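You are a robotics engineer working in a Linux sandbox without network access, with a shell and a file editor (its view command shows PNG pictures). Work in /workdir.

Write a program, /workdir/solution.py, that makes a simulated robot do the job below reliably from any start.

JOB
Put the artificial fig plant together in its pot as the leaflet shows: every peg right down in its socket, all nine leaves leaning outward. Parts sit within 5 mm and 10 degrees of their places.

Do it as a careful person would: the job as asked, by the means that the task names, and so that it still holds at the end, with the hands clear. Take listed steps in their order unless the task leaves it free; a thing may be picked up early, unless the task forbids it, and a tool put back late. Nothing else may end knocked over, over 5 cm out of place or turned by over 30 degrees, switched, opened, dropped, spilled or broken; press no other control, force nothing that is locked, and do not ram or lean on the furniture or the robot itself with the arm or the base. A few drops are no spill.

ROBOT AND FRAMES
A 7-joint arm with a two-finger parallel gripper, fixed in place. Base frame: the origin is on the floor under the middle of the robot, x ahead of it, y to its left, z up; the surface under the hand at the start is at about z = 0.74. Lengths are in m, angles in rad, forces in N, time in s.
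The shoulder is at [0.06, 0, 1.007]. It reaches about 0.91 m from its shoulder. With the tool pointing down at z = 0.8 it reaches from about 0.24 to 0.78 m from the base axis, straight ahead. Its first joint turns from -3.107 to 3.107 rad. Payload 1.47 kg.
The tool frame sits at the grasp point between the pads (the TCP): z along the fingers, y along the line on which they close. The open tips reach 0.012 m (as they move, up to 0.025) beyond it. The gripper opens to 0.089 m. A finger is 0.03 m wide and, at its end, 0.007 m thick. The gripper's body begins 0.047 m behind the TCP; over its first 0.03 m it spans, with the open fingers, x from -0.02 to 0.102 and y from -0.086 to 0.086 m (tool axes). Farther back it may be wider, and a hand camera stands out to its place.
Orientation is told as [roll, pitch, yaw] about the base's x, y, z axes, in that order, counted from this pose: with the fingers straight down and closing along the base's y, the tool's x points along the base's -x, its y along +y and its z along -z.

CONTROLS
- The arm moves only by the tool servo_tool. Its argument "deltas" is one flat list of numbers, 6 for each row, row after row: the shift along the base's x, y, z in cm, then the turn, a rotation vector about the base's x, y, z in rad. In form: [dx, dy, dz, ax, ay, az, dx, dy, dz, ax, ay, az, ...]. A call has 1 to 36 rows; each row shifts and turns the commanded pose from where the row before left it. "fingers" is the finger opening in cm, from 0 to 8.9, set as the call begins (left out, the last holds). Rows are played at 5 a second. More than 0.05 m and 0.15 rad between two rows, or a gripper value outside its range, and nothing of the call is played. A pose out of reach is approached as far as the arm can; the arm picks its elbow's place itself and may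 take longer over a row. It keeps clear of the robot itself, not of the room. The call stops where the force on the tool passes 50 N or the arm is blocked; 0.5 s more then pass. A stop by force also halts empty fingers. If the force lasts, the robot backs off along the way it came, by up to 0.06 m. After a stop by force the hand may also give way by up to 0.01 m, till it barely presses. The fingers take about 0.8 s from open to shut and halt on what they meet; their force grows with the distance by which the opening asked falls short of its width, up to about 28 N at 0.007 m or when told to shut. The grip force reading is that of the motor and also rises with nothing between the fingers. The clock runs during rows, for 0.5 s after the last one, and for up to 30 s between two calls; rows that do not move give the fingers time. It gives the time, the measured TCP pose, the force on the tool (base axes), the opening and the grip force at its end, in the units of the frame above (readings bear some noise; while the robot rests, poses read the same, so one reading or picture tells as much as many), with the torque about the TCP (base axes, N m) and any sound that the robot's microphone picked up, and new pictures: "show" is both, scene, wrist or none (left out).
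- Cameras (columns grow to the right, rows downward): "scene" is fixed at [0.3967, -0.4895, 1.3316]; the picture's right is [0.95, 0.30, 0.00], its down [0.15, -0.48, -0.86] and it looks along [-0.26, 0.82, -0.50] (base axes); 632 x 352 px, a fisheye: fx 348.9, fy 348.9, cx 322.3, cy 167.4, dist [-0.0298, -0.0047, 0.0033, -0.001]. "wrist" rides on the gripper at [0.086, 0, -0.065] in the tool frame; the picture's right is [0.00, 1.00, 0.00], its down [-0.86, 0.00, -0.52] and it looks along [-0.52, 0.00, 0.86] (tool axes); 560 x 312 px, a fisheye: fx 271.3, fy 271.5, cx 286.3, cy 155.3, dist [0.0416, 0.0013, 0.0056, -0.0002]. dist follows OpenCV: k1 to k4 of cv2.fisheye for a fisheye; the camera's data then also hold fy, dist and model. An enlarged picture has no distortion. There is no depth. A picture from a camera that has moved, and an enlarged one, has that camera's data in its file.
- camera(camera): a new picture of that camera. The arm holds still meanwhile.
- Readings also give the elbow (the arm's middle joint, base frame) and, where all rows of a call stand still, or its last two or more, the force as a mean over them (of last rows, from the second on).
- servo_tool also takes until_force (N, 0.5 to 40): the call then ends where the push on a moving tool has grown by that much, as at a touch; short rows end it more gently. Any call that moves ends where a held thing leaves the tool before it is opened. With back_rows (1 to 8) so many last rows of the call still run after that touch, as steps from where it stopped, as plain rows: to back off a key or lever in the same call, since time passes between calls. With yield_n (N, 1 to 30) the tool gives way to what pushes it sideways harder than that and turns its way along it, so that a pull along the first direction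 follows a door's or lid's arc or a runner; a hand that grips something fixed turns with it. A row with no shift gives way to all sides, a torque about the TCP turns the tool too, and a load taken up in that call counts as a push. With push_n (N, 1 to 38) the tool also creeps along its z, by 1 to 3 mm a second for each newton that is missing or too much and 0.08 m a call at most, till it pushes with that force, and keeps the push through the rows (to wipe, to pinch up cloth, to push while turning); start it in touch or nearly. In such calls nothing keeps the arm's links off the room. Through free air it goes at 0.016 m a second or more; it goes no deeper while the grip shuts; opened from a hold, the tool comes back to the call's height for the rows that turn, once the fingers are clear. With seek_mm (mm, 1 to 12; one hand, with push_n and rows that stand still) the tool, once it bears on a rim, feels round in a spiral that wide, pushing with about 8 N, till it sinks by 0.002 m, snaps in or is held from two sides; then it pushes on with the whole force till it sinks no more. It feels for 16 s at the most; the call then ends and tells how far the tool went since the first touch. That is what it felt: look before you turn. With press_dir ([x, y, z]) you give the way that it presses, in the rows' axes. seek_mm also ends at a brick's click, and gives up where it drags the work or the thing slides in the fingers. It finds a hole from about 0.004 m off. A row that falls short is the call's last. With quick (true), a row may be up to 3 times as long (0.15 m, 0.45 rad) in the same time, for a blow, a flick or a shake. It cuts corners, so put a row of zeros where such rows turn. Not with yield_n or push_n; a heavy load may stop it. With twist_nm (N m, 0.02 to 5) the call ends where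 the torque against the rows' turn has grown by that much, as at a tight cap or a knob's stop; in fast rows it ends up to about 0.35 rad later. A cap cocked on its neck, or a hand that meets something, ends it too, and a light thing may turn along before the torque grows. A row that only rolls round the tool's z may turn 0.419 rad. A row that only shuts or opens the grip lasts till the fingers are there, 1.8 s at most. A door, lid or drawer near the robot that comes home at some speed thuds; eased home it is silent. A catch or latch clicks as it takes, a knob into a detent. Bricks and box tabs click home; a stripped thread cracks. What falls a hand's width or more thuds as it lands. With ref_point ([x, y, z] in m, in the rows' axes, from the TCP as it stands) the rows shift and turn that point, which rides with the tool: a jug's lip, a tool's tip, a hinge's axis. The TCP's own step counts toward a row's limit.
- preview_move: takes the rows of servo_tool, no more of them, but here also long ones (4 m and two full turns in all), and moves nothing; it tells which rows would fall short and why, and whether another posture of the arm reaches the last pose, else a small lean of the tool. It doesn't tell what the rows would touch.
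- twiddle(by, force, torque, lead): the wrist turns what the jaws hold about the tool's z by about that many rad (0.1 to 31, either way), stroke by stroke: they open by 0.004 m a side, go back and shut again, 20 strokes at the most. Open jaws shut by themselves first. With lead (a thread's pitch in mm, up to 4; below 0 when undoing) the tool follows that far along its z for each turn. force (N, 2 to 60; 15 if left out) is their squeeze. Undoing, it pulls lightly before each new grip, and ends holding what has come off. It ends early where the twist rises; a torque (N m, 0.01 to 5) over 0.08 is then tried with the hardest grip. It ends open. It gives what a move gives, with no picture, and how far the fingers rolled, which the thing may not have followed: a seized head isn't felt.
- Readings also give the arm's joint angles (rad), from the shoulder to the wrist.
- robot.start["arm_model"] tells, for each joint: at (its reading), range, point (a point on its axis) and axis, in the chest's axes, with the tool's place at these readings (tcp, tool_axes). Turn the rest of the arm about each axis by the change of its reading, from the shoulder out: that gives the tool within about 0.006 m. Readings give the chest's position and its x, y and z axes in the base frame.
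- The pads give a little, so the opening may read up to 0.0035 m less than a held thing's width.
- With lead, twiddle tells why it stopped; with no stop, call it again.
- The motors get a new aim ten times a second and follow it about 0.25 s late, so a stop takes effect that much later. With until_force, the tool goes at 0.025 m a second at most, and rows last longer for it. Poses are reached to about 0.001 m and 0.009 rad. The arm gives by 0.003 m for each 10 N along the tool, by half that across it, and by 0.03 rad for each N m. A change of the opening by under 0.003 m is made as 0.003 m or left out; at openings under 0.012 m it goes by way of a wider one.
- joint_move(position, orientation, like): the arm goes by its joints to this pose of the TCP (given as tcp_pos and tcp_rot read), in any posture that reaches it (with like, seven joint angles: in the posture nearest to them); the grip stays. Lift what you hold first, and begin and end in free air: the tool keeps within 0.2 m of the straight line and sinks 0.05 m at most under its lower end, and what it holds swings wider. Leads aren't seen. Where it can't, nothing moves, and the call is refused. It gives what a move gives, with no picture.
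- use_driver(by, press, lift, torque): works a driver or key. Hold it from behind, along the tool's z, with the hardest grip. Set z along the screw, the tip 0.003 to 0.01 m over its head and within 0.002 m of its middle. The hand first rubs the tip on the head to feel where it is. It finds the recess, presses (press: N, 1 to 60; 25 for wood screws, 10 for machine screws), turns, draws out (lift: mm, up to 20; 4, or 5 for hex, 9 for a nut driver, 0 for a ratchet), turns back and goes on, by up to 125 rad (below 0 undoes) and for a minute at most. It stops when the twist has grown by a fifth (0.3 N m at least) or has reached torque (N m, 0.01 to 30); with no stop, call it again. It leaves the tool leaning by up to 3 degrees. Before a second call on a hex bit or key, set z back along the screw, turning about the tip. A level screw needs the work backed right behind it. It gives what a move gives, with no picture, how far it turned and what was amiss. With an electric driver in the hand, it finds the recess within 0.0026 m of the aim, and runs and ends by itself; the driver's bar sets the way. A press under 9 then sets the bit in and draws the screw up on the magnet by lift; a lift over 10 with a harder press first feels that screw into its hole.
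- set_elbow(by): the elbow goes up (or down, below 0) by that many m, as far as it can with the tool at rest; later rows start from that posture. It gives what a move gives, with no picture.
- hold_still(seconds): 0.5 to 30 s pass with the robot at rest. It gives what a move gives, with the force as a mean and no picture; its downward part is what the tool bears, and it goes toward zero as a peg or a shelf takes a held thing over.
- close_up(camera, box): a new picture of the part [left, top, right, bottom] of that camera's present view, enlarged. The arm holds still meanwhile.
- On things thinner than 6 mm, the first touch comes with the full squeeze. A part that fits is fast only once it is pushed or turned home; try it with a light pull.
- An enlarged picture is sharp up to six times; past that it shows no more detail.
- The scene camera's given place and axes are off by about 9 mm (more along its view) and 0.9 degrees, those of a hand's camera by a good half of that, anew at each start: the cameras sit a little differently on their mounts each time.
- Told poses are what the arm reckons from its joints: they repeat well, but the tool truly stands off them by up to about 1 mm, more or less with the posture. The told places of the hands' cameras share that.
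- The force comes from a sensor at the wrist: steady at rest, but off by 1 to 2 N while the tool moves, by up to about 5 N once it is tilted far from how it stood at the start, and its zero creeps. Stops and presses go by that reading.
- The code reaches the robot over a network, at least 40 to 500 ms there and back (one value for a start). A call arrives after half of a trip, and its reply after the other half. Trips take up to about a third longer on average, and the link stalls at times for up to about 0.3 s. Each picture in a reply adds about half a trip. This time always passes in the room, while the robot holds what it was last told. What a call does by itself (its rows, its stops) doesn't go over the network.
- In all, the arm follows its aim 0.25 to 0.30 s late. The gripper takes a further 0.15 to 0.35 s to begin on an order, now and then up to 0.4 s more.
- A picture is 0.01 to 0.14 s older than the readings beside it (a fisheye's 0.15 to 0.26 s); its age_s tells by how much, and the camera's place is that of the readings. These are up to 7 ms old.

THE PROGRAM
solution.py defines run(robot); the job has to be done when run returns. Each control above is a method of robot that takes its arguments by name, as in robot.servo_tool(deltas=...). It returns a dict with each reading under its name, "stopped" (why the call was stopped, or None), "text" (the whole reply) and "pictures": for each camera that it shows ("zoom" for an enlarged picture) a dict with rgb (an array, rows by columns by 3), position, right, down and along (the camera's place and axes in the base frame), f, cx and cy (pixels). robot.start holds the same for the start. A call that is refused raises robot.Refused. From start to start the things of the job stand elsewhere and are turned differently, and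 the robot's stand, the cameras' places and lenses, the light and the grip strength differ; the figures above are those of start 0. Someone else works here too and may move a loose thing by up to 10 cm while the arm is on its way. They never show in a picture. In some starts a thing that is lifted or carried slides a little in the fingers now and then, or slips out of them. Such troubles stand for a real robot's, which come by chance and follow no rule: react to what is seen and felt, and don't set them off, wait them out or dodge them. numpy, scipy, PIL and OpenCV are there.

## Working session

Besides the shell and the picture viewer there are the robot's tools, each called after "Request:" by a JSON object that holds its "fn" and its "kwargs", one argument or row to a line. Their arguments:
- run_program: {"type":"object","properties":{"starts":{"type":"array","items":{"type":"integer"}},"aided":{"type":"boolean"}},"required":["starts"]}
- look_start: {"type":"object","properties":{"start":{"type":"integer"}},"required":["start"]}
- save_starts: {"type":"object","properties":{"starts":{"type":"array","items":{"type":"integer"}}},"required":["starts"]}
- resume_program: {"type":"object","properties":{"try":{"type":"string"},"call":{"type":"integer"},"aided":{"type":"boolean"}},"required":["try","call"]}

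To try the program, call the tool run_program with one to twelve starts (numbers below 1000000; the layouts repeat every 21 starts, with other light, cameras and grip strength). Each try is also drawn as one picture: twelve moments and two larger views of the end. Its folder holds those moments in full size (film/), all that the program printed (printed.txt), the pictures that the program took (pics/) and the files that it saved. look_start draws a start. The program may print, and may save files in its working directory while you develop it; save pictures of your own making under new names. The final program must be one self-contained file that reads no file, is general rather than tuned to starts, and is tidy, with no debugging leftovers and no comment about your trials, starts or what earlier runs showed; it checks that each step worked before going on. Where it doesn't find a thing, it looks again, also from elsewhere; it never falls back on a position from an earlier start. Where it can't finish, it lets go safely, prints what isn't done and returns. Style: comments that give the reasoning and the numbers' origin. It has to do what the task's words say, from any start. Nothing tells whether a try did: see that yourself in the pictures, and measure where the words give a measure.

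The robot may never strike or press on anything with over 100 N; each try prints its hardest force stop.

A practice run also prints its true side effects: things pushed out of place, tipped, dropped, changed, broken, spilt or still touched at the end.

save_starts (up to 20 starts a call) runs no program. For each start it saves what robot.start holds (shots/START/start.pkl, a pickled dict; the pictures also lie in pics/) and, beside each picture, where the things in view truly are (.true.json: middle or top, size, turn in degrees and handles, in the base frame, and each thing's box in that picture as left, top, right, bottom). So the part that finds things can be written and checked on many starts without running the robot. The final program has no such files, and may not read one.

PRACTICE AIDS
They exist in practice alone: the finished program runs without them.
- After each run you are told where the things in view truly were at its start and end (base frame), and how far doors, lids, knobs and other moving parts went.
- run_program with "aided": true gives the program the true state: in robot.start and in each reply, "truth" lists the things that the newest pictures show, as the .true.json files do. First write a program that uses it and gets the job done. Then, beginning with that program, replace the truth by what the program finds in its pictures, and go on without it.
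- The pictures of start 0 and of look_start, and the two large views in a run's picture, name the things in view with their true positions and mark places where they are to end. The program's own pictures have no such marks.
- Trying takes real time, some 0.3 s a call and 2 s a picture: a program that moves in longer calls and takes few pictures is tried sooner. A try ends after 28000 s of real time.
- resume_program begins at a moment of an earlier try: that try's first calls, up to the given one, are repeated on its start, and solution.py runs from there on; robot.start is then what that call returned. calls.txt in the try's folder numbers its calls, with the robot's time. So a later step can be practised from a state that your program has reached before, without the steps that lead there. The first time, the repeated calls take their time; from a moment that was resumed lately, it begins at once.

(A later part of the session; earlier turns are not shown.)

```bash
cd /workdir; cat src/a_geom.py src/b_sight.py
```

```text
"""Puts the artificial fig plant together in its pot, in the leaflet's order.

The wrist camera sweeps the table, and every thing is found by laying a mesh of it on the edges in the pictures.
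For each part a grasp is chosen together with its seat; a part that cannot go in as it lies is first put down
another way round. Over the socket, part and plant are measured in one picture, the peg is pushed down until the
force rises, and another picture checks that it sits. After a slip, a moved thing or a failed check the program
looks again and goes on from what it sees.
"""
import collections
import contextlib
import copy
import functools
import itertools

import cv2
import numpy as np
from scipy import ndimage
from scipy.spatial import cKDTree
from scipy.spatial.transform import Rotation

MM = 1e-3
DEG = np.pi / 180
UP = np.array([0.0, 0.0, 1.0])
DOWN = np.diag([-1.0, 1.0, -1.0])  # the tool's axes at roll = pitch = yaw = 0


# ---------------------------------------------------------------- rigid motions (4 x 4 matrices, metres)

def pose(R=np.eye(3), p=(0, 0, 0)):
    T = np.eye(4)
    T[:3, :3], T[:3, 3] = R, p
    return T


def rot(vector):
    return cv2.Rodrigues(np.asarray(vector, float))[0]


def rotvec(R):
    return Rotation.from_matrix(R).as_rotvec()


def shift(x=0.0, y=0.0, z=0.0):
    return pose(p=(x, y, z))


def turn(x=0.0, y=0.0, z=0.0):
    return pose(rot((x, y, z)))


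def twist(six):
    return pose(rot(six[3:]), six[:3])


def inv(T):
    return pose(T[:3, :3].T, -T[:3, :3].T @ T[:3, 3])


def apply(T, X):
    return X @ T[:3, :3].T + T[:3, 3]


def norm(v):
    return np.linalg.norm(v, axis=-1)


def unit(v):
    return v / (norm(v)[..., None] + 1e-18)


def wrap(angle):
    return (angle + np.pi) % (2 * np.pi) - np.pi


def bearing(v):
    return np.arctan2(v[1], v[0])


def apart(A, B):
    """Distance and angle between two poses."""
    return norm(A[:3, 3] - B[:3, 3]), norm(rotvec(A[:3, :3] @ B[:3, :3].T))


def lean(T):
    """Angle between a pose's z and the vertical."""
    return np.arccos(np.clip(T[2, 2], -1, 1))


# ---------------------------------------------------------------- meshes (built in millimetres)
# A piece is a grid of points: rings one after another (closed), or an open sheet.

def circle(r, n=24):
    a = np.arange(n) * 2 * np.pi / n
    return r * np.c_[np.cos(a), np.sin(a)]


def polygon(corners, n=24):
    c = np.array(corners, float)
    f = np.arange(n // len(c))[:, None] / (n // len(c))
    return np.concatenate([a + (b - a) * f for a, b in zip(c, np.roll(c, -1, 0))])


def oblong(a, b, n=24):
    return np.roll(polygon([(a / 2, b / 2), (-a / 2, b / 2), (-a / 2, -b / 2), (a / 2, -b / 2)], n), n // 8, 0)


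def loft(rings, T=np.eye(4)):
    return apply(T, np.array([np.c_[xy, np.full(len(xy), z)] for xy, z in rings])), True


def lathe(profile, n=24):
    return loft([(circle(max(r, 0.01), n), z) for r, z in profile])


def prism(xy, z0, z1, T=np.eye(4)):
    middle = xy.mean(0) + (xy - xy.mean(0)) * 0.001
    return loft([(middle, z0), (xy, z0), (xy, z1), (middle, z1)], T)


def block(x0, x1, y0, y1, z0, z1):
    return prism(np.array([(x0, y0), (x1, y0), (x1, y1), (x0, y1)], float), z0, z1)


def tube(path, n=12):
    """A round bar along points (x, z, radius) of the xz plane."""
    path = np.array(path, float)
    c = circle(1, n)
    rings = [np.c_[x + r * c[:, 0] * tz, r * c[:, 1], z - r * c[:, 0] * tx]
             for (x, z, r), (tx, tz) in zip(path, unit(np.gradient(path[:, :2], axis=0)))]
    ends = [g.mean(0) + (g - g.mean(0)) * 0.01 for g in (rings[0], rings[-1])]
    return np.array(ends[:1] + rings + ends[1:]), True


class Shape:
    """A mesh that can tell its outline as seen from any point, and give points spread over its surface."""

    def __init__(self, pieces):
        tris, edges, normals, tri_piece, edge_piece = [], [], [], [], []
        for k, (G, closed) in enumerate(pieces):
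            G = (np.concatenate([G, G[:, :1]], 1) if closed else G) * MM
            a, b, c, d = G[:-1, :-1], G[:-1, 1:], G[1:, 1:], G[1:, :-1]
            tris += [np.stack([a, b, c], 2).reshape(-1, 3, 3), np.stack([a, c, d], 2).reshape(-1, 3, 3)]
            tri_piece += [k] * (2 * len(tris[-1]))
            n = unit(np.cross(c - a, d - b))
            rows = np.concatenate([n[:1] * 0, n, n[:1] * 0])
            cols = np.concatenate([n[:, -1:], n] if closed else [n[:, :1] * 0, n, n[:, :1] * 0], 1)
            m = cols.shape[1] - 1
            for A, B, n1, n2 in ((G[:, :-1], G[:, 1:], rows[:-1], rows[1:]),
                                 (G[:-1, :m], G[1:, :m], cols[:, :-1], cols[:, 1:])):
                edges.append(np.stack([A, B], 2).reshape(-1, 2, 3))
                normals.append(np.stack([n1, n2], 2).reshape(-1, 2, 3))
                edge_piece += [k] * len(edges[-1])
        self.tris, self.edges, self.normals = map(np.concatenate, (tris, edges, normals))
        self.tri_piece, self.edge_piece = np.array(tri_piece), np.array(edge_piece)
        sheet = np.array([not closed for _, closed in pieces])
        self.two_sided = sheet[self.tri_piece]
        self.tri_normal = np.cross(self.tris[:, 1] - self.tris[:, 0], self.tris[:, 2] - self.tris[:, 0])
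        border = (norm(self.normals) == 0).any(1)
        self.rim = border & sheet[self.edge_piece]
        self.crease = ((self.normals[:, 0] * self.normals[:, 1]).sum(1) < 0.6) & ~border & ~sheet[self.edge_piece]
        self.usable = np.ones(len(self.edges), bool)
        self.corners = np.unique(self.tris.reshape(-1, 3).round(5), axis=0)
        self.middle = (self.corners.min(0) + self.corners.max(0)) / 2
        self.radius = norm(self.corners - self.middle).max()
        self.clouds = {}

    def facing(self, eye):
        return self.tris[(((eye - self.tris[:, 0]) * self.tri_normal).sum(1) > 1e-10) | self.two_sided]

    def outline(self, eye, count):
        """Evenly spaced points on silhouettes and creases: places, directions, silhouette or not."""
        side = np.einsum('ijk,ik->ij', self.normals, eye - self.edges.mean(1))
        silhouette = (side[:, 0] * side[:, 1] < 0) | self.rim
        i = np.flatnonzero((silhouette | self.crease & (side > 0).any(1)) & self.usable)
        step = self.edges[i, 1] - self.edges[i, 0]
        ends = np.cumsum(norm(step))
        t = (np.arange(count) + 0.5) * ends[-1] / count
        j = np.searchsorted(ends, t)
        along = unit(step[j])
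        return self.edges[i[j], 1] - along * (ends[j] - t)[:, None], along, silhouette[i[j]]

    def cloud(self, gap, without=()):
        """Surface points about `gap` apart, leaving out the pieces named."""
        if (gap, without) not in self.clouds:
            tris = self.tris[~np.isin(self.tri_piece, without)]
            cuts = np.ceil(norm(tris - np.roll(tris, 1, 1)).max(1) / gap).astype(int) + 1
            points = []
            for n in np.unique(cuts):
                share = np.array([(i, j, n - i - j) for i in range(n + 1) for j in range(n + 1 - i)]) / n
                points.append((share @ tris[cuts == n]).reshape(-1, 3))
            self.clouds[gap, without] = thinned(np.concatenate(points), gap)
        return self.clouds[gap, without]


def thinned(X, gap):
    cell = np.round(X / gap).astype(np.int64)
    return X[np.unique((cell[:, 0] * 8192 + cell[:, 1]) * 8192 + cell[:, 2], return_index=True)[1]]


# ---------------------------------------------------------------- the kit
# Sizes in mm, measured by fitting these meshes to enlarged pictures from several sides. A part's origin is the
# shoulder over its peg and z is the peg's axis; x points to a corner of a three-sided key, or to a leaf's blade.

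SIZES = ('large', 'medium', 'small')
LENGTHS = ('long', 'medium', 'short')
POT_RIM, POT_FLOOR, POT_BOSS = 87.5, 72.0, 88.5
TRUNK_HEIGHT = (64.5, 56.0, 47.45)
TRUNK_RADIUS = (10.38, 9.65, 8.94)
CUP_RADIUS = (35.0, 30.0, 25.0)  # how far the three leaf cups stand from the trunk's axis
CUP_BEARING = (60, 0, 60)        # the keys make the tiers alternate
CUP_BELOW_TOP = 16.0
TRUNK_PEG, LEAF_PEG, BUD_PEG = 19.4, 14.9, 17.0
COLLAR_RADIUS, COLLAR_HEIGHT = 6.15, 13.95
DROOP = 4 * DEG                  # a leaf's weight tips it by this much in its socket
PLATE, RAIL = 5.0, 26.0          # heights of a stem holder's floor and of its two rails


def cups(k):
    """Where the three leaves sit on trunk k, in its axes (metres)."""
    cup = shift(CUP_RADIUS[k] * MM, 0, (TRUNK_HEIGHT[k] - CUP_BELOW_TOP) * MM)
    return [turn(z=(CUP_BEARING[k] + 120 * j) * DEG) @ cup for j in range(3)]


def top(k):
    """The three ways in which the next piece sits on trunk k, or on the pot's boss for k = -1."""
    return [turn(z=120 * j * DEG) @ shift(z=(TRUNK_HEIGHT[k] if k >= 0 else POT_BOSS) * MM) for j in range(3)]


def trunk_shape(k):
    """Pieces: body, peg, then cup and branch three times."""
    H, r = TRUNK_HEIGHT[k], TRUNK_RADIUS[k]
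    hole = (polygon(circle(8.68, 3)), polygon(circle(7.38, 3)), circle(4.1))[k]
    flat, corner = ((4.76, 7.04), (4.18, 6.13), (3.56, 5.25))[k]
    half = (2 * flat - corner) / np.sqrt(3)
    key = np.concatenate([np.array([[corner, -half], [corner, half]]) @ rot(UP * 120 * j * DEG)[:2, :2].T
                          for j in range(3)])
    pieces = [loft([(circle(0.01), 0), (circle(r - 0.9), 0), (circle(r - 0.3), 0.6), (circle(r), H - 0.6),
                    (circle(r - 0.6), H), (hole, H), (hole, H - 20), (hole * 0.001, H - 20)]),
              loft([(key * 0.001, -TRUNK_PEG), (key * 0.84, -TRUNK_PEG), (key, 1.2 - TRUNK_PEG), (key, 0)])]
    z, slot = H - CUP_BELOW_TOP, oblong(8.2, 5.2)
    cup = loft([(circle(0.01), z - 21.1), (circle(6.2), z - 21.1), (circle(7.42), z - 15.6), (circle(7.42), z - 0.6),
                (circle(6.82), z), (slot, z), (slot, z - 15), (slot * 0.001, z - 15)], shift(CUP_RADIUS[k]))
    branch = tube([(6, (12.3, 5.4, 5.2)[k], 3.77), (CUP_RADIUS[k] - 2, (28, 19.5, 10.9)[k], 3.77)])
    for j in range(3):
        T = turn(z=(CUP_BEARING[k] + 120 * j) * DEG)
        pieces += [(apply(T, cup[0]), True), (apply(T, branch[0]), True)]
    return Shape(pieces)


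def blade_grid(k):
    """Right edge, midrib and left edge of a blade at 17 stations. The midrib's slope falls evenly along it."""
    first, last, length, width = ((43.3, 12.9, 118, 76.3), (55.2, 25.1, 93.9, 60.8), (65.3, 35.45, 69.9, 45.3))[k]
    s = np.array([0, 3, 8, 14, 21, 28, 35, 43, 51, 59, 67, 75, 82, 89, 94, 98, 100]) / 100
    half = np.array([41, 287, 492, 581, 649, 640, 636, 722, 838, 924, 981, 979, 882, 755, 536, 310, 57]) * width / 2000
    curl = np.array([3, 61, 122, 129, 104, 98, 132, 175, 153, 132, 191, 236, 177, 106, 78, 49, 10]) * width / 2000
    slope = (first + (last - first) * s) * DEG
    t = np.c_[np.cos(slope), np.sin(slope)]
    rib = (9.78, 25.88) + np.r_[[[0, 0]], np.cumsum((t[1:] + t[:-1]) / 2 * np.diff(s)[:, None], 0)] * length
    edge = rib + np.c_[-t[:, 1], t[:, 0]] * curl[:, None]
    return np.stack([np.c_[xz[:, 0], side * half, xz[:, 1]] for side, xz in ((-1, edge), (0, rib), (1, edge))], 1)


def leaf_shape(k):
    """Pieces: collar, peg, stalk, blade."""
    blade, peg = blade_grid(k), oblong(8, 5, 8)
    end = blade[2, 1]
    return Shape([lathe([(0, 0), (COLLAR_RADIUS, 0), (COLLAR_RADIUS, COLLAR_HEIGHT), (2.92, 18.06), (0, 18.06)]),
                  loft([(peg * 0.001, -LEAF_PEG), (oblong(6, 3.76, 8), -LEAF_PEG), (peg, 1.32 - LEAF_PEG), (peg, 0)]),
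                  tube([(0.26, 17.6, 2.54), (1.09, 20.63, 2.45), (3.05, 22.2, 2.35), (9.81, 25.91, 1.91),
                        (end[0] + 0.5, end[2] - 1.3, 1.45)]),
                  (blade, False)])


def bud_shape():
    """Pieces: collar with bud, peg."""
    return Shape([lathe([(0, 0), (6.5, 0), (6.5, 12.4), (5, 15.4), (5.63, 18), (6.96, 22), (7.35, 26), (7.11, 31),
                         (5.93, 37), (4.05, 44), (1.98, 50), (0.3, 54.6)]),
                  lathe([(0, -BUD_PEG), (3.2, -BUD_PEG), (3.9, 1 - BUD_PEG), (3.9, 0)])])


def pot_shape():
    """Pieces: pot, boss. The origin is on the table."""
    hole = polygon(circle(9.79, 3))
    return Shape([lathe([(0, 0), (42.7, 0), (52.07, POT_RIM - 1), (51.07, POT_RIM), (48.46, POT_RIM),
                         (48, POT_RIM - 1), (47, POT_FLOOR), (1, POT_FLOOR)], 48),
                  loft([(circle(11.93), POT_FLOOR), (circle(11.93), POT_BOSS - 1.1), (circle(10.83), POT_BOSS),
                        (hole, POT_BOSS), (hole, POT_BOSS - 17), (hole * 0.001, POT_BOSS - 17)])])


def gravel_shape():
    """Pieces: collar, disc. The origin is on its underside."""
    return Shape([lathe([(17.05, 6), (17.05, 15.64), (12.67, 15.64), (12.67, 0)], 32),
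                  lathe([(12.67, 0), (45.3, 0), (45.3, 6), (17.05, 6)], 48)])


def holder_shape():
    """x points from the near rail to the far one."""
    return Shape([block(-90, 90, -120, 120, 0, PLATE), block(-90, -56, -120, 120, PLATE, RAIL),
                  block(33, 67, -120, 120, PLATE, RAIL)])


def leaflet_shape():
    """Pieces: a sheet that faces -x and leans back by 30 degrees, and the room taken by its prop."""
    shape = Shape([(np.array([[(x, -210, 2), (x, 210, 2)], [(57, -210, 265), (57, 210, 265)]], float), False)
                   for x in (-95, 96)])
    shape.usable = shape.edge_piece == 0
    return shape


# ---------------------------------------------------------------- the hand (mm, tool axes; measured in the same way)

def finger_shape():
    """Pad, plate and rib of the finger on the +y side; the origin is the middle of its tip's inner edge."""
    def slab(half, z0, z1, r, y0, y1):
        arc = circle(r, 12)[:4]
        side = np.r_[arc[::-1] * (1, -1) + (half - r, z0 + r), arc + (half - r, z1 - r)]
        return prism(np.r_[side, side[::-1] * (-1, 1)], -y1, -y0, turn(x=np.pi / 2))

    shape = Shape([slab(14.7, -38.7, -1.35, 2.8, 0, 2.05), slab(15.95, -40, 0, 3.95, 2.05, 7),
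                   block(-7.9, 7.9, 7, 13, -40, -10.3)])
    shape.usable = (shape.edge_piece == 0) | (shape.edges[:, :, 2].max(1) > -30 * MM)  # the rest runs into the links
    return shape


def tip_reach(opening):
    """How far the tips stand beyond the TCP: the fingers swing on links 55 mm long."""
    return (np.sqrt(55 ** 2 - (opening / 2 / MM - 8.94) ** 2) - 29.67) * MM


@functools.lru_cache(maxsize=64)
def hand_boxes(opening):
    """The hand's +y half as boxes: middles, half sizes, the rounding of the edges along y, and a margin."""
    h, t = opening / 2 / MM, tip_reach(opening) / MM
    boxes = np.array([(-14.7, 14.7, h, h + 4, t - 39, t - 1.3, 2.8, 0),                              # pad
                      (-16, 16, h + 2, h + 7, t - 45, t, 4, 0), (-8, 8, h + 7, h + 13, t - 45, t - 10, 0, 0),
                      (-15, 15, h + 2, h + 17, -70, t - 39, 0, 3), (-9, 9, h, h + 33, -80, t - 50, 0, 3),  # links
                      (-7, 7, h, min(h + 53, 87), -85, t - 58, 0, 3),
                      (-20, 25, -51, 51, -80, -46, 0, 5), (-30, 33, -51, 51, -120, -80, 0, 6),       # body
                      (-45, 45, -53, 53, -260, -120, 0, 8), (-58, 0, -18, 18, -117, -79, 0, 6),
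< truncated lines 340-342 >
...low, high = boxes[:, 0:6:2], boxes[:, 1:6:2]
    return (low + high) / 2, (high - low) / 2 - boxes[:, 6:7] * (1, 0, 1), boxes[:, 6], boxes[:, 7]


@functools.lru_cache(maxsize=64)
def links_shape(opening):
    """The links behind the fingers and the body, roughly: they hide most of a held leaf's blade."""
    middle, half = (part[3:7] / MM for part in hand_boxes(opening)[:2])
    return Shape([block(*np.c_[m * (1, side, 1) - h, m * (1, side, 1) + h].ravel())
                  for m, h in zip(middle, half + (2, 0, 2)) for side in (1, -1)])


def hand_gap(X, opening, most):
    """How far the nearest of some points (tool axes) is from the hand and its margins, up to `most`."""
    x, y, z = X.T
    keep = (z < 0.026 + most) & (np.abs(y) < 0.095 + most) & (np.abs(x - 0.026) < 0.09 + most)
    middle, half, rounding, margin = hand_boxes(opening)
    x, y, z = (np.abs(np.float32(v) - np.float32(middle[:, k, None])) - np.float32(half[:, k, None])
               for k, v in enumerate((x[keep], np.abs(y[keep]), z[keep])))
    near = np.nonzero(np.maximum(np.maximum(x, y), z) < np.float32(most + rounding + margin)[:, None])
    x, y, z = x[near], y[near], z[near]
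    d = np.hypot(np.maximum(x, 0), np.maximum(z, 0)) + np.minimum(np.maximum(x, z), 0) - rounding[near[0]]
    d = np.hypot(np.maximum(d, 0), np.maximum(y, 0)) + np.minimum(np.maximum(d, y), 0)
    return np.min(d - margin[near[0]], initial=most)


def hand_bottom(T, opening):
    """The height of the lowest point of the hand and its margins, for one pose of the tool or many."""
    middle, half, rounding, margin = hand_boxes(opening)
    x, y, z = (T[..., 2, k, None] for k in range(3))
    low = middle[:, 0] * x + middle[:, 2] * z - half[:, 0] * abs(x) - half[:, 2] * abs(z) \
        - (middle[:, 1] + half[:, 1]) * abs(y) - rounding * np.hypot(x, z) - margin
    return T[..., 2, 3] + low.min(-1)


FINGER = finger_shape()


class Thing:
    """Something in the room: its kind, its size (0 to 2, where there are three), its mesh and its pose."""
    BUILD = dict(pot=pot_shape, gravel=gravel_shape, trunk=trunk_shape, leaf=leaf_shape, bud=bud_shape,
                 holder=holder_shape, leaflet=leaflet_shape)
    shapes = {}

    def __init__(self, kind, size=None, T=None):
        if (kind, size) not in self.shapes:
            self.shapes[kind, size] = self.BUILD[kind](*(() if size is None else (size,)))
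        self.kind, self.size, self.T = kind, size, T
        self.parked = 0  # how often it has been set aside
        self.base = self.seat = None  # the thing that takes its peg, and its place in that thing's axes

    @property
    def shape(self):
        return self.shapes[self.kind, self.size]

    @property
    def name(self):
        if self.size is None:
            return 'gravel bed' if self.kind == 'gravel' else self.kind
        return '%s %s' % ((SIZES if self.kind == 'leaf' else LENGTHS)[self.size], self.kind)

    @property
    def middle(self):
        return apply(self.T, self.shape.middle)

    @property
    def place(self):
        return self.base.T @ self.seat

    def at(self, T):
        return Thing(self.kind, self.size, T)

    def cloud(self, gap, without=()):
        return apply(self.T, self.shape.cloud(gap, without))


# ---------------------------------------------------------------- pictures and outline fitting

# Where the task says that the wrist camera sits on the tool. Hand measures by how much each start differs.
MOUNT = pose(rot((0, -31.13 * DEG, 0)) @ rot((0, 0, np.pi / 2)), (0.086, 0, -0.065))


def sample(image, u):
    return cv2.remap(image, u[..., 0].astype(np.float32), u[..., 1].astype(np.float32), cv2.INTER_LINEAR,
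                     borderMode=cv2.BORDER_REPLICATE)


class View:
    """A wrist picture with its lens, the camera's pose and the opening of the fingers that show in it."""

    def __init__(self, picture, hand):
        u, _, v = np.linalg.svd(np.array([picture['right'], picture['down'], picture['along']]).T)
        self.told = pose(u @ v, picture['position'])
        self.opening, self.reading = hand.opening, hand.reply['tcp_pos']
        self.place(hand)
        self.f = np.array([picture['f'], picture.get('fy', picture['f'])])
        self.centre = np.array([picture['cx'], picture['cy']])
        self.dist = picture.get('dist')
        self.rgb = np.asarray(picture['rgb'])[..., :3]
        self.size = np.array(self.rgb.shape[1::-1])
        # The square root gives edges in the shade about as much weight as those in the light.
        self.soft = cv2.GaussianBlur(np.sqrt(self.rgb.astype(np.float32) / 255), (0, 0), 0.8)

    def place(self, hand):
        """Works out the poses of the tool and of the camera, by what the hand now knows of the camera's mount."""
        self.tool = self.told @ inv(hand.told_mount)
        self.T, self.cover = self.tool @ hand.mount, None

    def pixels(self, X):
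        """Camera axes to pixels."""
        if self.dist is None:
            return X[..., :2] / np.maximum(X[..., 2:], 1e-4) * self.f + self.centre
        r = np.hypot(X[..., 0], X[..., 1]) + 1e-12
        t = np.arctan2(r, X[..., 2])
        k, t2 = self.dist, t * t
        bent = t * (1 + t2 * (k[0] + t2 * (k[1] + t2 * (k[2] + t2 * k[3]))))
        return X[..., :2] * (bent / r)[..., None] * self.f + self.centre

    def project(self, X):
        return self.pixels(apply(inv(self.T), X))

    def shows(self, u, margin=3):
        return ((u > margin) & (u < self.size - 1 - margin)).all(-1)

    def fingers(self):
        """The poses of the two fingers in the tool's axes."""
        return [turn(z=a) @ shift(0, self.opening / 2, tip_reach(self.opening)) for a in (0, np.pi)]

    def handed(self):
        """Which pixels the fingers and their links may cover."""
        if self.cover is None:
            self.cover = np.zeros(self.rgb.shape[:2], np.uint8)
            signs = np.array([(x, y, z) for x in (-1, 1) for y in (-1, 1) for z in (-1, 1)])
            for middle, half, rounding, _ in list(zip(*hand_boxes(self.opening)))[:7]:
                for side in (-1, 1):
                    corners = (middle + signs * (half + rounding * np.array([1, 0, 1]) + 1.5 * MM)) * (1, side, 1)
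                    hull = cv2.convexHull(self.project(apply(self.tool, corners)).astype(np.int32))
                    cv2.fillConvexPoly(self.cover, hull, 1)
        return self.cover > 0

    def covered(self, things):
        """Which pixels of a fisheye picture these things take up."""
        mask = np.zeros(self.rgb.shape[:2], np.uint8)
        for thing in things:
            u = self.project(thing.cloud(2.5 * MM))
            u = u[self.shows(u, 0)].round().astype(int)
            mask[u[:, 1], u[:, 0]] = 1
        return cv2.dilate(mask, np.ones((5, 5))) > 0

    def screen(self, things):
        """Triangles (camera axes) of the hand and of these things: what may stand in front of an edge."""
        placed = [(FINGER, self.tool @ F) for F in self.fingers()] + [(links_shape(self.opening), self.tool)]
        placed += [(t.shape, t.T) for t in things]
        return np.concatenate([apply(inv(self.T) @ T, shape.facing(apply(inv(T), self.T[:3, 3])))
                               for shape, T in placed])


def hidden(X, tris):
    """Which points lie behind a triangle (all in camera axes)."""
    tris = tris[(tris[:, :, 2] > 0.003).all(1)]
    flat, spots = tris[..., :2] / tris[..., 2:], X[:, :2] / np.maximum(X[:, 2:], 1e-4)
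    tris = tris[((flat.max(1) >= spots.min(0)) & (flat.min(1) <= spots.max(0))).all(1)]
    a, b, c = tris[:, 0], tris[:, 1], tris[:, 2]
    normal = np.cross(b - a, c - a)
    depth = (normal * a).sum(1)
    rays = X.astype(np.float32)

    def along(v):
        return rays @ (v * np.sign(depth)[:, None]).astype(np.float32).T

    within = (along(np.cross(a, b)) > 0) & (along(np.cross(b, c)) > 0) & (along(np.cross(c, a)) > 0)
    nearly = (1 - 0.3 * MM / norm(X))[:, None].astype(np.float32)  # an edge does not hide itself
    return (within & (along(normal) * nearly > np.abs(depth).astype(np.float32))).any(1)


class Trace:
    """A mesh's visible outline in one view, with the picture's edges that lie across it within `reach`."""
    PEAKS = 5

    def __init__(self, view, shape, C, screen, reach, count):
        eye = inv(C)[:3, 3]
        points, along, silhouette = shape.outline(eye, count)
        X = apply(C, points)
        keep = view.shows(view.pixels(X)) & (X[:, 2] > 0.01)
        if keep.any():
            keep[keep] = ~hidden(X[keep], np.concatenate([apply(C, shape.facing(eye)), screen]))
        self.points, self.silhouette = points[keep], silhouette[keep]
        if not keep.any():
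            return
        X = X[keep]
        self.u = view.pixels(X)
        tangent = unit(view.pixels(X + along[keep] @ C[:3, :3].T * 1e-4) - self.u)
        self.normal = np.c_[-tangent[:, 1], tangent[:, 0]]
        self.pixel = norm(X) / view.f[0]  # metres per pixel
        span = int(np.clip(reach / np.median(self.pixel), 3, 90)) + 2
        s = np.arange(-span, span + 1.0)
        line = self.u[:, None] + self.normal[:, None] * s[:, None]
        profile = sum(sample(view.soft, line + tangent[:, None] * aside) for aside in (-1.5, 0, 1.5)) / 3
        slope = norm(profile[:, 2:] - profile[:, :-2])
        peak = np.where((slope[:, 1:-1] >= slope[:, :-2]) & (slope[:, 1:-1] > slope[:, 2:]), slope[:, 1:-1], 0)
        j = np.argsort(-peak, axis=1)[:, :self.PEAKS]
        a, b, c = (np.take_along_axis(slope, j + k, 1) for k in range(3))
        between = np.clip(0.5 * (a - c) / np.minimum(a - 2 * b + c, -1e-9), -1, 1)
        self.offset = (s[j + 2] + between) * self.pixel[:, None]
        # Grain gives slopes of about 0.01; a clear edge 0.04 and more.
        height = np.take_along_axis(peak, j, 1)
        self.weight = np.clip((height - 0.012) / 0.03, 0, 1) * (0.6 + 0.4 * np.minimum(height / 0.15, 1))

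    def hits(self):
        """For each point, whether an edge lies on it (to a pixel and the mesh's own 0.15 mm)."""
        return ((np.abs(self.offset) < self.pixel[:, None] + 0.15 * MM) & (self.weight > 0.1)).any(1)


def align(links, sigma, reach, starts=60, count=700):
    """Finds the parameters that lay meshes on the edges in pictures.

    links: (view, shape, place, screen), where place(x) gives the mesh's pose in the camera's axes.
    sigma: how far each parameter may be from zero. reach: how far an outline may be from its edge at first.
    Each round shares every outline point out among the edges near it and solves for x, with a narrowing
    sense of "near". The first round sets out from many guesses, as wood grain and veins make false edges.
    Returns x and the traces at x.
    """
    random = np.random.default_rng(0)
    sigma = np.asarray(sigma, float)
    x = np.zeros(len(sigma))
    reaches = [reach] + [r for r in (reach / 2, 2.5 * MM, 1 * MM) if r < 0.7 * reach and r <= max(reach / 2, MM)]
    for reach in reaches + [0]:
        traces = [(Trace(view, shape, place(x), screen, reach, count), view, place)
                  for view, shape, place, screen in links]
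        traces = [(t, view, place) for t, view, place in traces if len(t.points)]
        if not traces or not reach:
            break
        J = np.concatenate([np.stack([
            ((view.pixels(apply(place(x + step), t.points)) - t.u) * t.normal).sum(1) * t.pixel * 1e3
            for step in np.diag(sigma) * 1e-3], 1) for t, view, place in traces])
        offset, weight, pixel = (np.concatenate([getattr(t, name) for t, _, _ in traces])
                                 for name in ('offset', 'weight', 'pixel'))
        floor = 0.5 * pixel + 0.05 * MM
        z = random.normal(size=(starts, len(x)))
        z *= np.minimum(1, 0.6 * reach / (np.sqrt(((z @ J.T) ** 2).mean(1)) + 1e-9))[:, None]
        z[0] = 0
        pairs = (J[:, :, None] * J[:, None]).reshape(len(J), -1)
        for near in np.geomspace(reach / (4 if starts > 1 else 2.5), reach / 12, 7):
            spread = np.maximum(near, floor)
            miss = (offset - (z @ J.T)[..., None]) / spread[:, None]
            share = weight * np.exp(-0.5 * np.minimum(miss * miss, 60))
            # Neighbouring points err together, so about one in ten counts as a measurement.
            trust = 0.1 / (share.sum(2) + 0.2) / (0.5 * spread + 0.5 * floor) ** 2
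            A = ((trust * share.sum(2)) @ pairs).reshape(len(z), len(x), len(x)) + np.eye(len(x))
            z = np.linalg.solve(A, ((trust * (share * offset).sum(2)) @ J - x / sigma)[..., None])[..., 0]
        score = share.max(2).sum(1) - 0.003 * len(J) * ((z + x / sigma) ** 2).sum(1)
        x = x + z[score.argmax()] * sigma
        starts = max(1, starts // 8)
    return x, [t for t, _, _ in traces]


def agreement(traces):
    """The share of the visible silhouette that lies on an edge; too little in sight counts as none."""
    hits = [t.hits()[t.silhouette] for t in traces]
    return sum(h.sum() for h in hits) / max(sum(map(len, hits)), 25)


def fit(thing, views, others, sigma, reach, pivot=None, riders=(), **how):
    """Moves a thing's pose onto its outline in the views, and returns the agreement.

    sigma: shifts (mm) and turns (degrees) that are likely, along and about the axes of `pivot` (a pose in
    the thing's axes; its middle if left out). riders: things on it, whose outlines count too; they are not moved.
    """
    pivot = pose(p=thing.shape.middle) if pivot is None else pivot
    before = thing.T @ pivot

    def place(k, C, after, x):  # the arm's poses err by up to 1 mm, so all views but the last may shift a little
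        return shift(*x[6 + 2 * k:8 + 2 * k]) @ C @ twist(x[:6]) @ after

    links = [(view, piece.shape, functools.partial(place, k, inv(view.T) @ before, inv(before) @ piece.T),
              view.screen([t for t in others if t is not piece and may_hide(t, piece, view)]))
             for k, view in enumerate(views) for piece in [thing, *riders]]
    sigma = np.r_[np.multiply(sigma, [MM] * 3 + [DEG] * 3), np.full(2 * len(views) - 2, 0.5 * MM)]
    x, thing.traces = align(links, sigma, reach, **how)
    thing.T = before @ twist(x[:6]) @ inv(pivot)
    return agreement(thing.traces)


def refit(thing, views, others, tries, pivot=None):
    """Like fit, with ever wider tries (sigma, reach) until one agrees well. A wider one has to be clearly better."""
    start, results = thing.T, []
    for sigma, reach in tries:
        thing.T = start
        results.append((fit(thing, views, others, sigma, reach, pivot), thing.T))
        if results[-1][0] > 0.8:
            break
    agrees, thing.T = results[np.argmax([a - 0.08 * k for k, (a, _) in enumerate(results)])]
    return agrees


def may_hide(front, back, view):
    a, b = front.middle - view.T[:3, 3], back.middle - view.T[:3, 3]
    nearest = b * np.clip(a @ b / (b @ b), 0, 1)
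    return norm(a - nearest) < front.shape.radius + back.shape.radius
```

```bash
cd /workdir; cat src/c_arm.py src/d_room.py
```

```text
# ---------------------------------------------------------------- the arm

class Setback(Exception):
    """A step did not go as planned; the caller looks again and tries anew."""


class Joints:
    """The arm's kinematics, from robot.start['arm_model']."""
    SPARE = 0.08  # rad kept from each joint's end

    def __init__(self, start):
        model = start['arm_model']
        chest = pose(np.array(start['chest axes']).T, start['chest position'])
        self.zero = np.array(model['at'])
        self.low, self.high = np.array(model['range']).T + [[self.SPARE], [-self.SPARE]]
        self.points = apply(chest, np.array(model['point']))
        self.axes = unit(np.array(model['axis']) @ chest[:3, :3].T)
        self.tool = pose(told_pose(start)[:3, :3], apply(chest, np.array(model['tcp'])))
        self.barred = []  # tool poses that proved out of reach, mostly as the arm keeps clear of its own stand

    def forward(self, q):
        """The tool's pose, and a point on each joint's axis with its direction."""
        R, t, points, axes = np.eye(3), np.zeros(3), [], []
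        for point, axis, angle in zip(self.points, self.axes, q - self.zero):
            points.append(R @ point + t)
            axes.append(R @ axis)
            R = R @ rot(axis * angle)
            t = points[-1] - R @ point
        return pose(R, t) @ self.tool, np.array(points), np.array(axes)

    def solve(self, T):
        """Joint angles for a tool pose with the elbow up, or None."""
        if any(np.less(apart(T, barred), (0.05, 12 * DEG)).all() for barred in self.barred):
            return None
        q = np.array([bearing(T[:3, 3] - 0.25 * T[:3, 2] - self.points[1]), 0.2, 0, 1.7, 0, 1.3, 0])
        R = self.forward(q)[0][:3, :3]
        axis = np.cross(R[:, 2], T[:3, 2])
        R = rot(unit(axis) * np.arctan2(norm(axis), R[:, 2] @ T[:3, 2])) @ R
        q[6] = np.arctan2(T[:3, 0] @ R[:, 1], T[:3, 0] @ R[:, 0])
        found = self.track(T, q, 5)
        if found is None and abs(q[6]) > 2.4:  # near the last joint's end: try its other end
            found = self.track(T, np.r_[q[:6], -q[6]], 5)
        return found

    def track(self, T, q, pulls=0):
        """Joint angles for a tool pose by the least change from q, as the servo takes them, or None. The first
        `pulls` steps also draw the elbow upright."""
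        if norm(T[:3, 3] - 0.25 * T[:3, 2] - self.points[1]) > 0.74:  # the wrist is beyond the stretched arm
            return None
        q = np.clip(q, self.low, self.high)
        for count in range(40):
            now, points, axes = self.forward(q)
            miss = np.r_[T[:3, 3] - now[:3, 3], 0.3 * cv2.Rodrigues(T[:3, :3] @ now[:3, :3].T)[0][:, 0]]
            if norm(miss) < 0.5 * MM and count > pulls:
                return q
            J = np.r_[np.cross(axes, now[:3, 3] - points).T, 0.3 * axes.T]
            wish = np.array([0, 0, -0.4 * q[2] * (count < pulls), 0, 0, 0, 0])
            for _ in range(2):  # a joint at its end is left out and the others make up for it
                step = wish + J.T @ np.linalg.solve(J @ J.T + 1e-4 * np.eye(6), miss - J @ wish)
                stuck = (q >= self.high) & (step > 0) | (q <= self.low) & (step < 0)
                if not stuck.any():
                    break
                J[:, stuck] = 0
            q = np.clip(q + step * min(1, 0.5 / (np.abs(step).max() + 1e-9)), self.low, self.high)
        return None

    def links(self, q):
        """Centres of balls, 0.06 m in radius, that cover the arm from the elbow to the wrist."""
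        tool, points, axes = self.forward(q)
        bend = points[4] - axes[4] * ((points[4] - points[3]) @ axes[4])
        chain = [points[3], bend, points[4], apply(tool, UP * -0.25)]
        return np.concatenate([np.linspace(a, b, n) for a, b, n in zip(chain, chain[1:], (2, 7, 3))])


def told_pose(reply):
    return pose(Rotation.from_euler('xyz', reply['tcp_rot']).as_matrix() @ DOWN, reply['tcp_pos'])


def between(A, B, f):
    return pose(rot(rotvec(B[:3, :3] @ A[:3, :3].T) * f) @ A[:3, :3], A[:3, 3] + (B[:3, 3] - A[:3, 3]) * f)


def rows(poses):
    """The servo's rows that lead from each pose to the next."""
    return np.ravel([np.r_[(B[:3, 3] - A[:3, 3]) * 100, rotvec(B[:3, :3] @ A[:3, :3].T)]
                     for A, B in zip(poses, poses[1:])]).tolist()


class Hand:
    """Moves the tool and takes pictures. T is the tool's pose: the joint readings are coarse (0.7 mm), so it
    comes from the camera's place in the last picture and the shifts commanded since."""

    def __init__(self, robot):
        self.robot, self.reply = robot, robot.start
        self.joints = Joints(robot.start)
        self.mount = self.told_mount = MOUNT  # the camera's pose on the tool: truly, and as the pictures' data have it
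        self.lens = View(robot.start['pictures']['wrist'], self)
        self.read_mount([self.lens])

    @property
    def opening(self):
        return self.reply['width']

    @property
    def q(self):
        return np.array(self.reply['joint angles'])

    @property
    def force(self):
        return np.array(self.reply['wrist_force'])

    def note(self, reply, aim, rested):
        """Takes in a reply, and tells whether the tool got to its aim. Without a rest it may still be lagging."""
        self.reply = reply
        within = (5 * MM, 0.03) if rested else (15 * MM, 0.12)
        arrived = not reply['stopped'] and np.less(apart(told_pose(reply), aim), within).all()
        self.T = aim if arrived else told_pose(reply)
        return arrived

    def go(self, T, step=0.045, swing=0.14, rest=0, opening=None, **how):
        """Goes straight to a pose in rows of the servo, then stands for `rest` rows."""
        distance, angle = apart(self.T, T)
        count = int(np.ceil(max(distance / step, angle / swing) - 1e-6))
        poses = [between(self.T, T, k / count) for k in range(count)] + [T] * (rest + 1)
        if opening is not None:
            how['fingers'] = float(opening * 100)
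        for first in range(0, len(poses) - 1, 36):
            part = poses[first:first + 37]
            if not self.note(self.robot.servo_tool(deltas=rows(part), **how), part[-1], part[-1] is part[-2]):
                return False
        return True

    def can_go(self, T):
        """Asks the robot, which knows its own body, whether the straight way to a pose stays in reach."""
        return 'fall short' not in self.robot.preview_move(deltas=rows([self.T, T]))['text']

    def grip(self, opening):
        self.go(self.T, rest=1, opening=opening)
        return self.opening

    def repose(self, T, q):
        """Goes to a pose by the joints, and ends in the posture q."""
        angles = Rotation.from_matrix(T[:3, :3] @ DOWN).as_euler('xyz')
        return self.note(self.robot.joint_move(position=T[:3, 3].tolist(), orientation=angles.tolist(),
                                               like=q.tolist()), T, False)

    def look(self, at=None, margin=0.0):
        """A wrist picture; enlarged round the points `at` (base frame) and `margin` metres more, if given."""
        if at is None:
            reply = self.robot.camera(camera='wrist')
        else:
            X = apply(inv(self.T @ self.mount), np.atleast_2d(at))
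            u = np.clip(self.lens.pixels(X), 0, self.lens.size)
            # Past six times (94 px of the fisheye picture) an enlargement shows no more detail.
            side = np.clip(np.ptp(u, axis=0).max() + 2 * margin / norm(X).min() * self.lens.f[0], 94, self.lens.size[1])
            corner = np.clip((u.min(0) + u.max(0) - side) / 2, 0, self.lens.size - side)
            reply = self.robot.close_up(camera='wrist', box=np.r_[corner, corner + side].astype(int).tolist())
        view = View(next(iter(reply['pictures'].values())), self)
        self.T = view.tool
        return view

    def read_mount(self, views):
        """Finds the camera's told place on the tool, up to the latest view. The pictures' data also stand about 1 mm
        sideways of the tool's readings; that is told apart by views with the tool turned differently."""
        A = np.concatenate([np.c_[view.tool[:3, :3], np.eye(3, 2)] for view in views] + [0.3 * np.eye(5)[3:]])
        b = np.concatenate([view.told[:3, 3] - view.reading for view in views] + [np.zeros(2)])
        self.told_mount = pose(MOUNT[:3, :3], np.linalg.lstsq(A, b, rcond=None)[0][:3])
        for view in views:
            view.place(self)
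        self.T = views[-1].tool

    def calibrate(self, views, sights=(), reach=14 * MM, renew=()):
        """Finds how the camera truly sits, from the fingers' outlines in the views and from upright things seen
        from several sides. sights: (thing, its views). The views in `renew` take on the result."""
        links = [(view, FINGER, lambda x, F=F: inv(self.mount @ twist(x[:6])) @ F, np.zeros((0, 3, 3)))
                 for view in views for F in view.fingers()]
        for k, (thing, its_views) in enumerate(sights, 1):
            links += [(view, thing.shape, lambda x, tool=view.tool, T=thing.T, k=k:
                       inv(tool @ self.mount @ twist(x[:6])) @ T @ twist(x[6 * k:6 * k + 6]), view.screen([]))
                      for view in its_views]
        # The mount is off by about 6 mm and half a degree; the fingers alone leave 2 mm of that.
        sigma = [2 if sights else 6] * 3 + [0.5] * 3 + [3, 3, 3, 0.1, 0.1, 1] * len(sights)
        x, traces = align(links, np.multiply(sigma, ([MM] * 3 + [DEG] * 3) * (len(sights) + 1)), reach,
                          starts=16 if sights else 300, count=400)
        self.mount = self.mount @ twist(x[:6])
        for k, (thing, _) in enumerate(sights, 1):
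            thing.T = thing.T @ twist(x[6 * k:6 * k + 6])
        for view in renew:
            view.place(self)
        return agreement(traces)

    def locate_camera(self):
        """The first calibration, on the open fingers. Most of their edges run lengthwise and fit wherever the mesh
        is slid to, so it sets out from several places along them."""
        trials = []
        for slide in (0, -10, 10, -20, 20):
            self.mount = shift(z=slide * MM) @ MOUNT
            trials.append((self.calibrate([self.lens]) - 0.002 * abs(slide), self.mount))
        self.mount = max(trials, key=lambda trial: trial[0])[1]


def viewpoint(target, distance, heading, slant, above=0.0):
    """The tool's pose that puts the camera at a distance from a target, facing along `heading` and `slant` from
    straight down, with the target `above` rad from the picture's middle towards the fingers."""
    R = (turn(z=heading) @ turn(y=above + 31.13 * DEG - slant))[:3, :3] @ DOWN
    ray = np.array([np.cos(heading) * np.sin(slant), np.sin(heading) * np.sin(slant), -np.cos(slant)])
    return pose(R, target - ray * distance - R @ MOUNT[:3, 3])


# ---------------------------------------------------------------- keeping clear

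class Room:
    """Points on the things that the hand must keep off: 7 mm apart, and 1 mm apart close round `focus`."""

    def __init__(self, things, table, focus=None):
        self.table = table
        self.far = np.concatenate([t.cloud(7 * MM) for t in things] + [np.zeros((1, 3))])
        self.tree = cKDTree(self.far)
        self.near = self.far[:0]
        if focus is not None:
            close = [t.cloud(MM) for t in things if norm(t.cloud(7 * MM) - focus).min() < 0.04]
            self.near = np.concatenate([self.near] + [X[norm(X - focus) < 0.04] for X in close])
            distance = norm(self.far - focus)
            self.far = self.far[(distance > 0.038) & (distance < 0.45)]

    def gap(self, T, opening, most):
        """The hand's clearance, up to `most`. Between the sparse points a corner may reach 3 mm deeper."""
        most = hand_gap(apply(inv(T), self.far), opening, most + 3 * MM) - 3 * MM
        return hand_gap(apply(inv(T), self.near), opening, most)

    def distance(self, X):
        """How far some points stay from the things, up to 0.1 m."""
        return np.min(self.tree.query(X, distance_upper_bound=0.1)[0], initial=0.1)

    def admits(self, links, slack=0.0):
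        return self.distance(links) > 0.075 - slack and links[:, 2].min() > self.table + 0.08 - slack


class Router:
    """Finds ways through free air for the hand, with its opening and its load (points in the tool's axes).
    Both stay over the height `floor`, except on their way up or down."""

    def __init__(self, joints, room, opening, load=None, floor=0.0):
        self.joints, self.room, self.opening, self.load, self.floor = joints, room, opening, load, floor

    def clear(self, T, q, margin):
        floor = max(self.room.table, self.floor * (margin > 0)) + margin
        if self.load is not None:
            X = apply(T, self.load)
            if X[:, 2].min() < floor or self.room.distance(X) < margin + 4 * MM:
                return False
        return (hand_bottom(T, self.opening) >= floor and self.room.gap(T, self.opening, margin + MM) >= margin
                and self.room.admits(self.joints.links(q), max(-margin, 0)))

    def straight(self, A, q, B, margin):
        """The joint angles at the end of a straight move, or None if it is not free."""
        if self.joints.track(B, q) is None:
            return None
        distance, angle = apart(A, B)
        for f in np.linspace(0, 1, int(max(distance / 0.02, angle / 0.1)) + 2)[1:]:
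            T = between(A, B, f)
            q = self.joints.track(T, q)
            if q is None or not self.clear(T, q, margin):
                return None
        return q

    def rise(self, T, q, height, margin=-MM):
        """A way up to a height: straight if possible, else slanting, at first towards the robot, as the arm
        reaches less far up there."""
        up = height - T[2, 3]
        if up <= 0:
            return T, q
        back = bearing(T[:3, 3]) + np.pi
        for aside, way in [(0, 0), (0.06, 0), (0.12, 0), (0.2, 0)] + [(0.12, a) for a in (1, -1, 2, -2, 3)]:
            B = shift(aside * np.cos(back + way), aside * np.sin(back + way), up) @ T
            end = self.straight(T, q, B, margin)
            if end is not None:
                return B, end
        return None

    def across(self, qa, qb):
        """Whether the way is free on which all joints turn evenly."""
        postures = np.linspace(qa, qb, int(np.abs(qb - qa).max() / 0.04) + 2)[1:]
        return all(self.clear(self.joints.forward(q)[0], q, 25 * MM) for q in postures)

    def route(self, A, qa, B):
        """The stages of a way from A to B, short of the last one, which is straight; None if there is no way.
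        Under the servo the elbow wanders sideways, where it could brush the plant, so long ways go up, across
        by the joints and down. A stage is a pose with its posture, or with None if it is straight."""
        qb = self.joints.solve(B)
        if qb is None:
            return None
        end = self.straight(A, qa, B, 8 * MM) if apart(A, B)[0] < 0.2 else None
        if end is not None and norm(self.joints.links(end) - self.joints.links(qb)).max() < 0.025:
            if np.abs(end - qb)[4:].max() < 0.5:
                return []
        heights = self.room.table + np.array([0, 0.15, 0.22, 0.29, 0.35, 0.41, 0.47])
        for slack in (1, 5, 25):  # after a mishap the hand may seem to be caught, and has to get out all the same
            ups = [self.rise(A, qa, height, -slack * MM) for height in heights]
            if any(ups[4:]):
                break
        for height, up in zip(heights, ups):
            down = up and self.rise(B, qb, height)
            if down and self.across(up[1], down[1]):
                # In stages this short, the tool strays by 3 cm at most and rolls by less than half a turn.
                count = int((np.abs(down[1] - up[1]) / (0.6, 0.6, 0.6, 0.6, 1, 1, 3)).max()) + 1
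                postures = np.linspace(up[1], down[1], count + 1)[1:-1]
                return [(up[0], None)] + [(self.joints.forward(q)[0], q) for q in postures] + [down]
        return None if end is None else []
```

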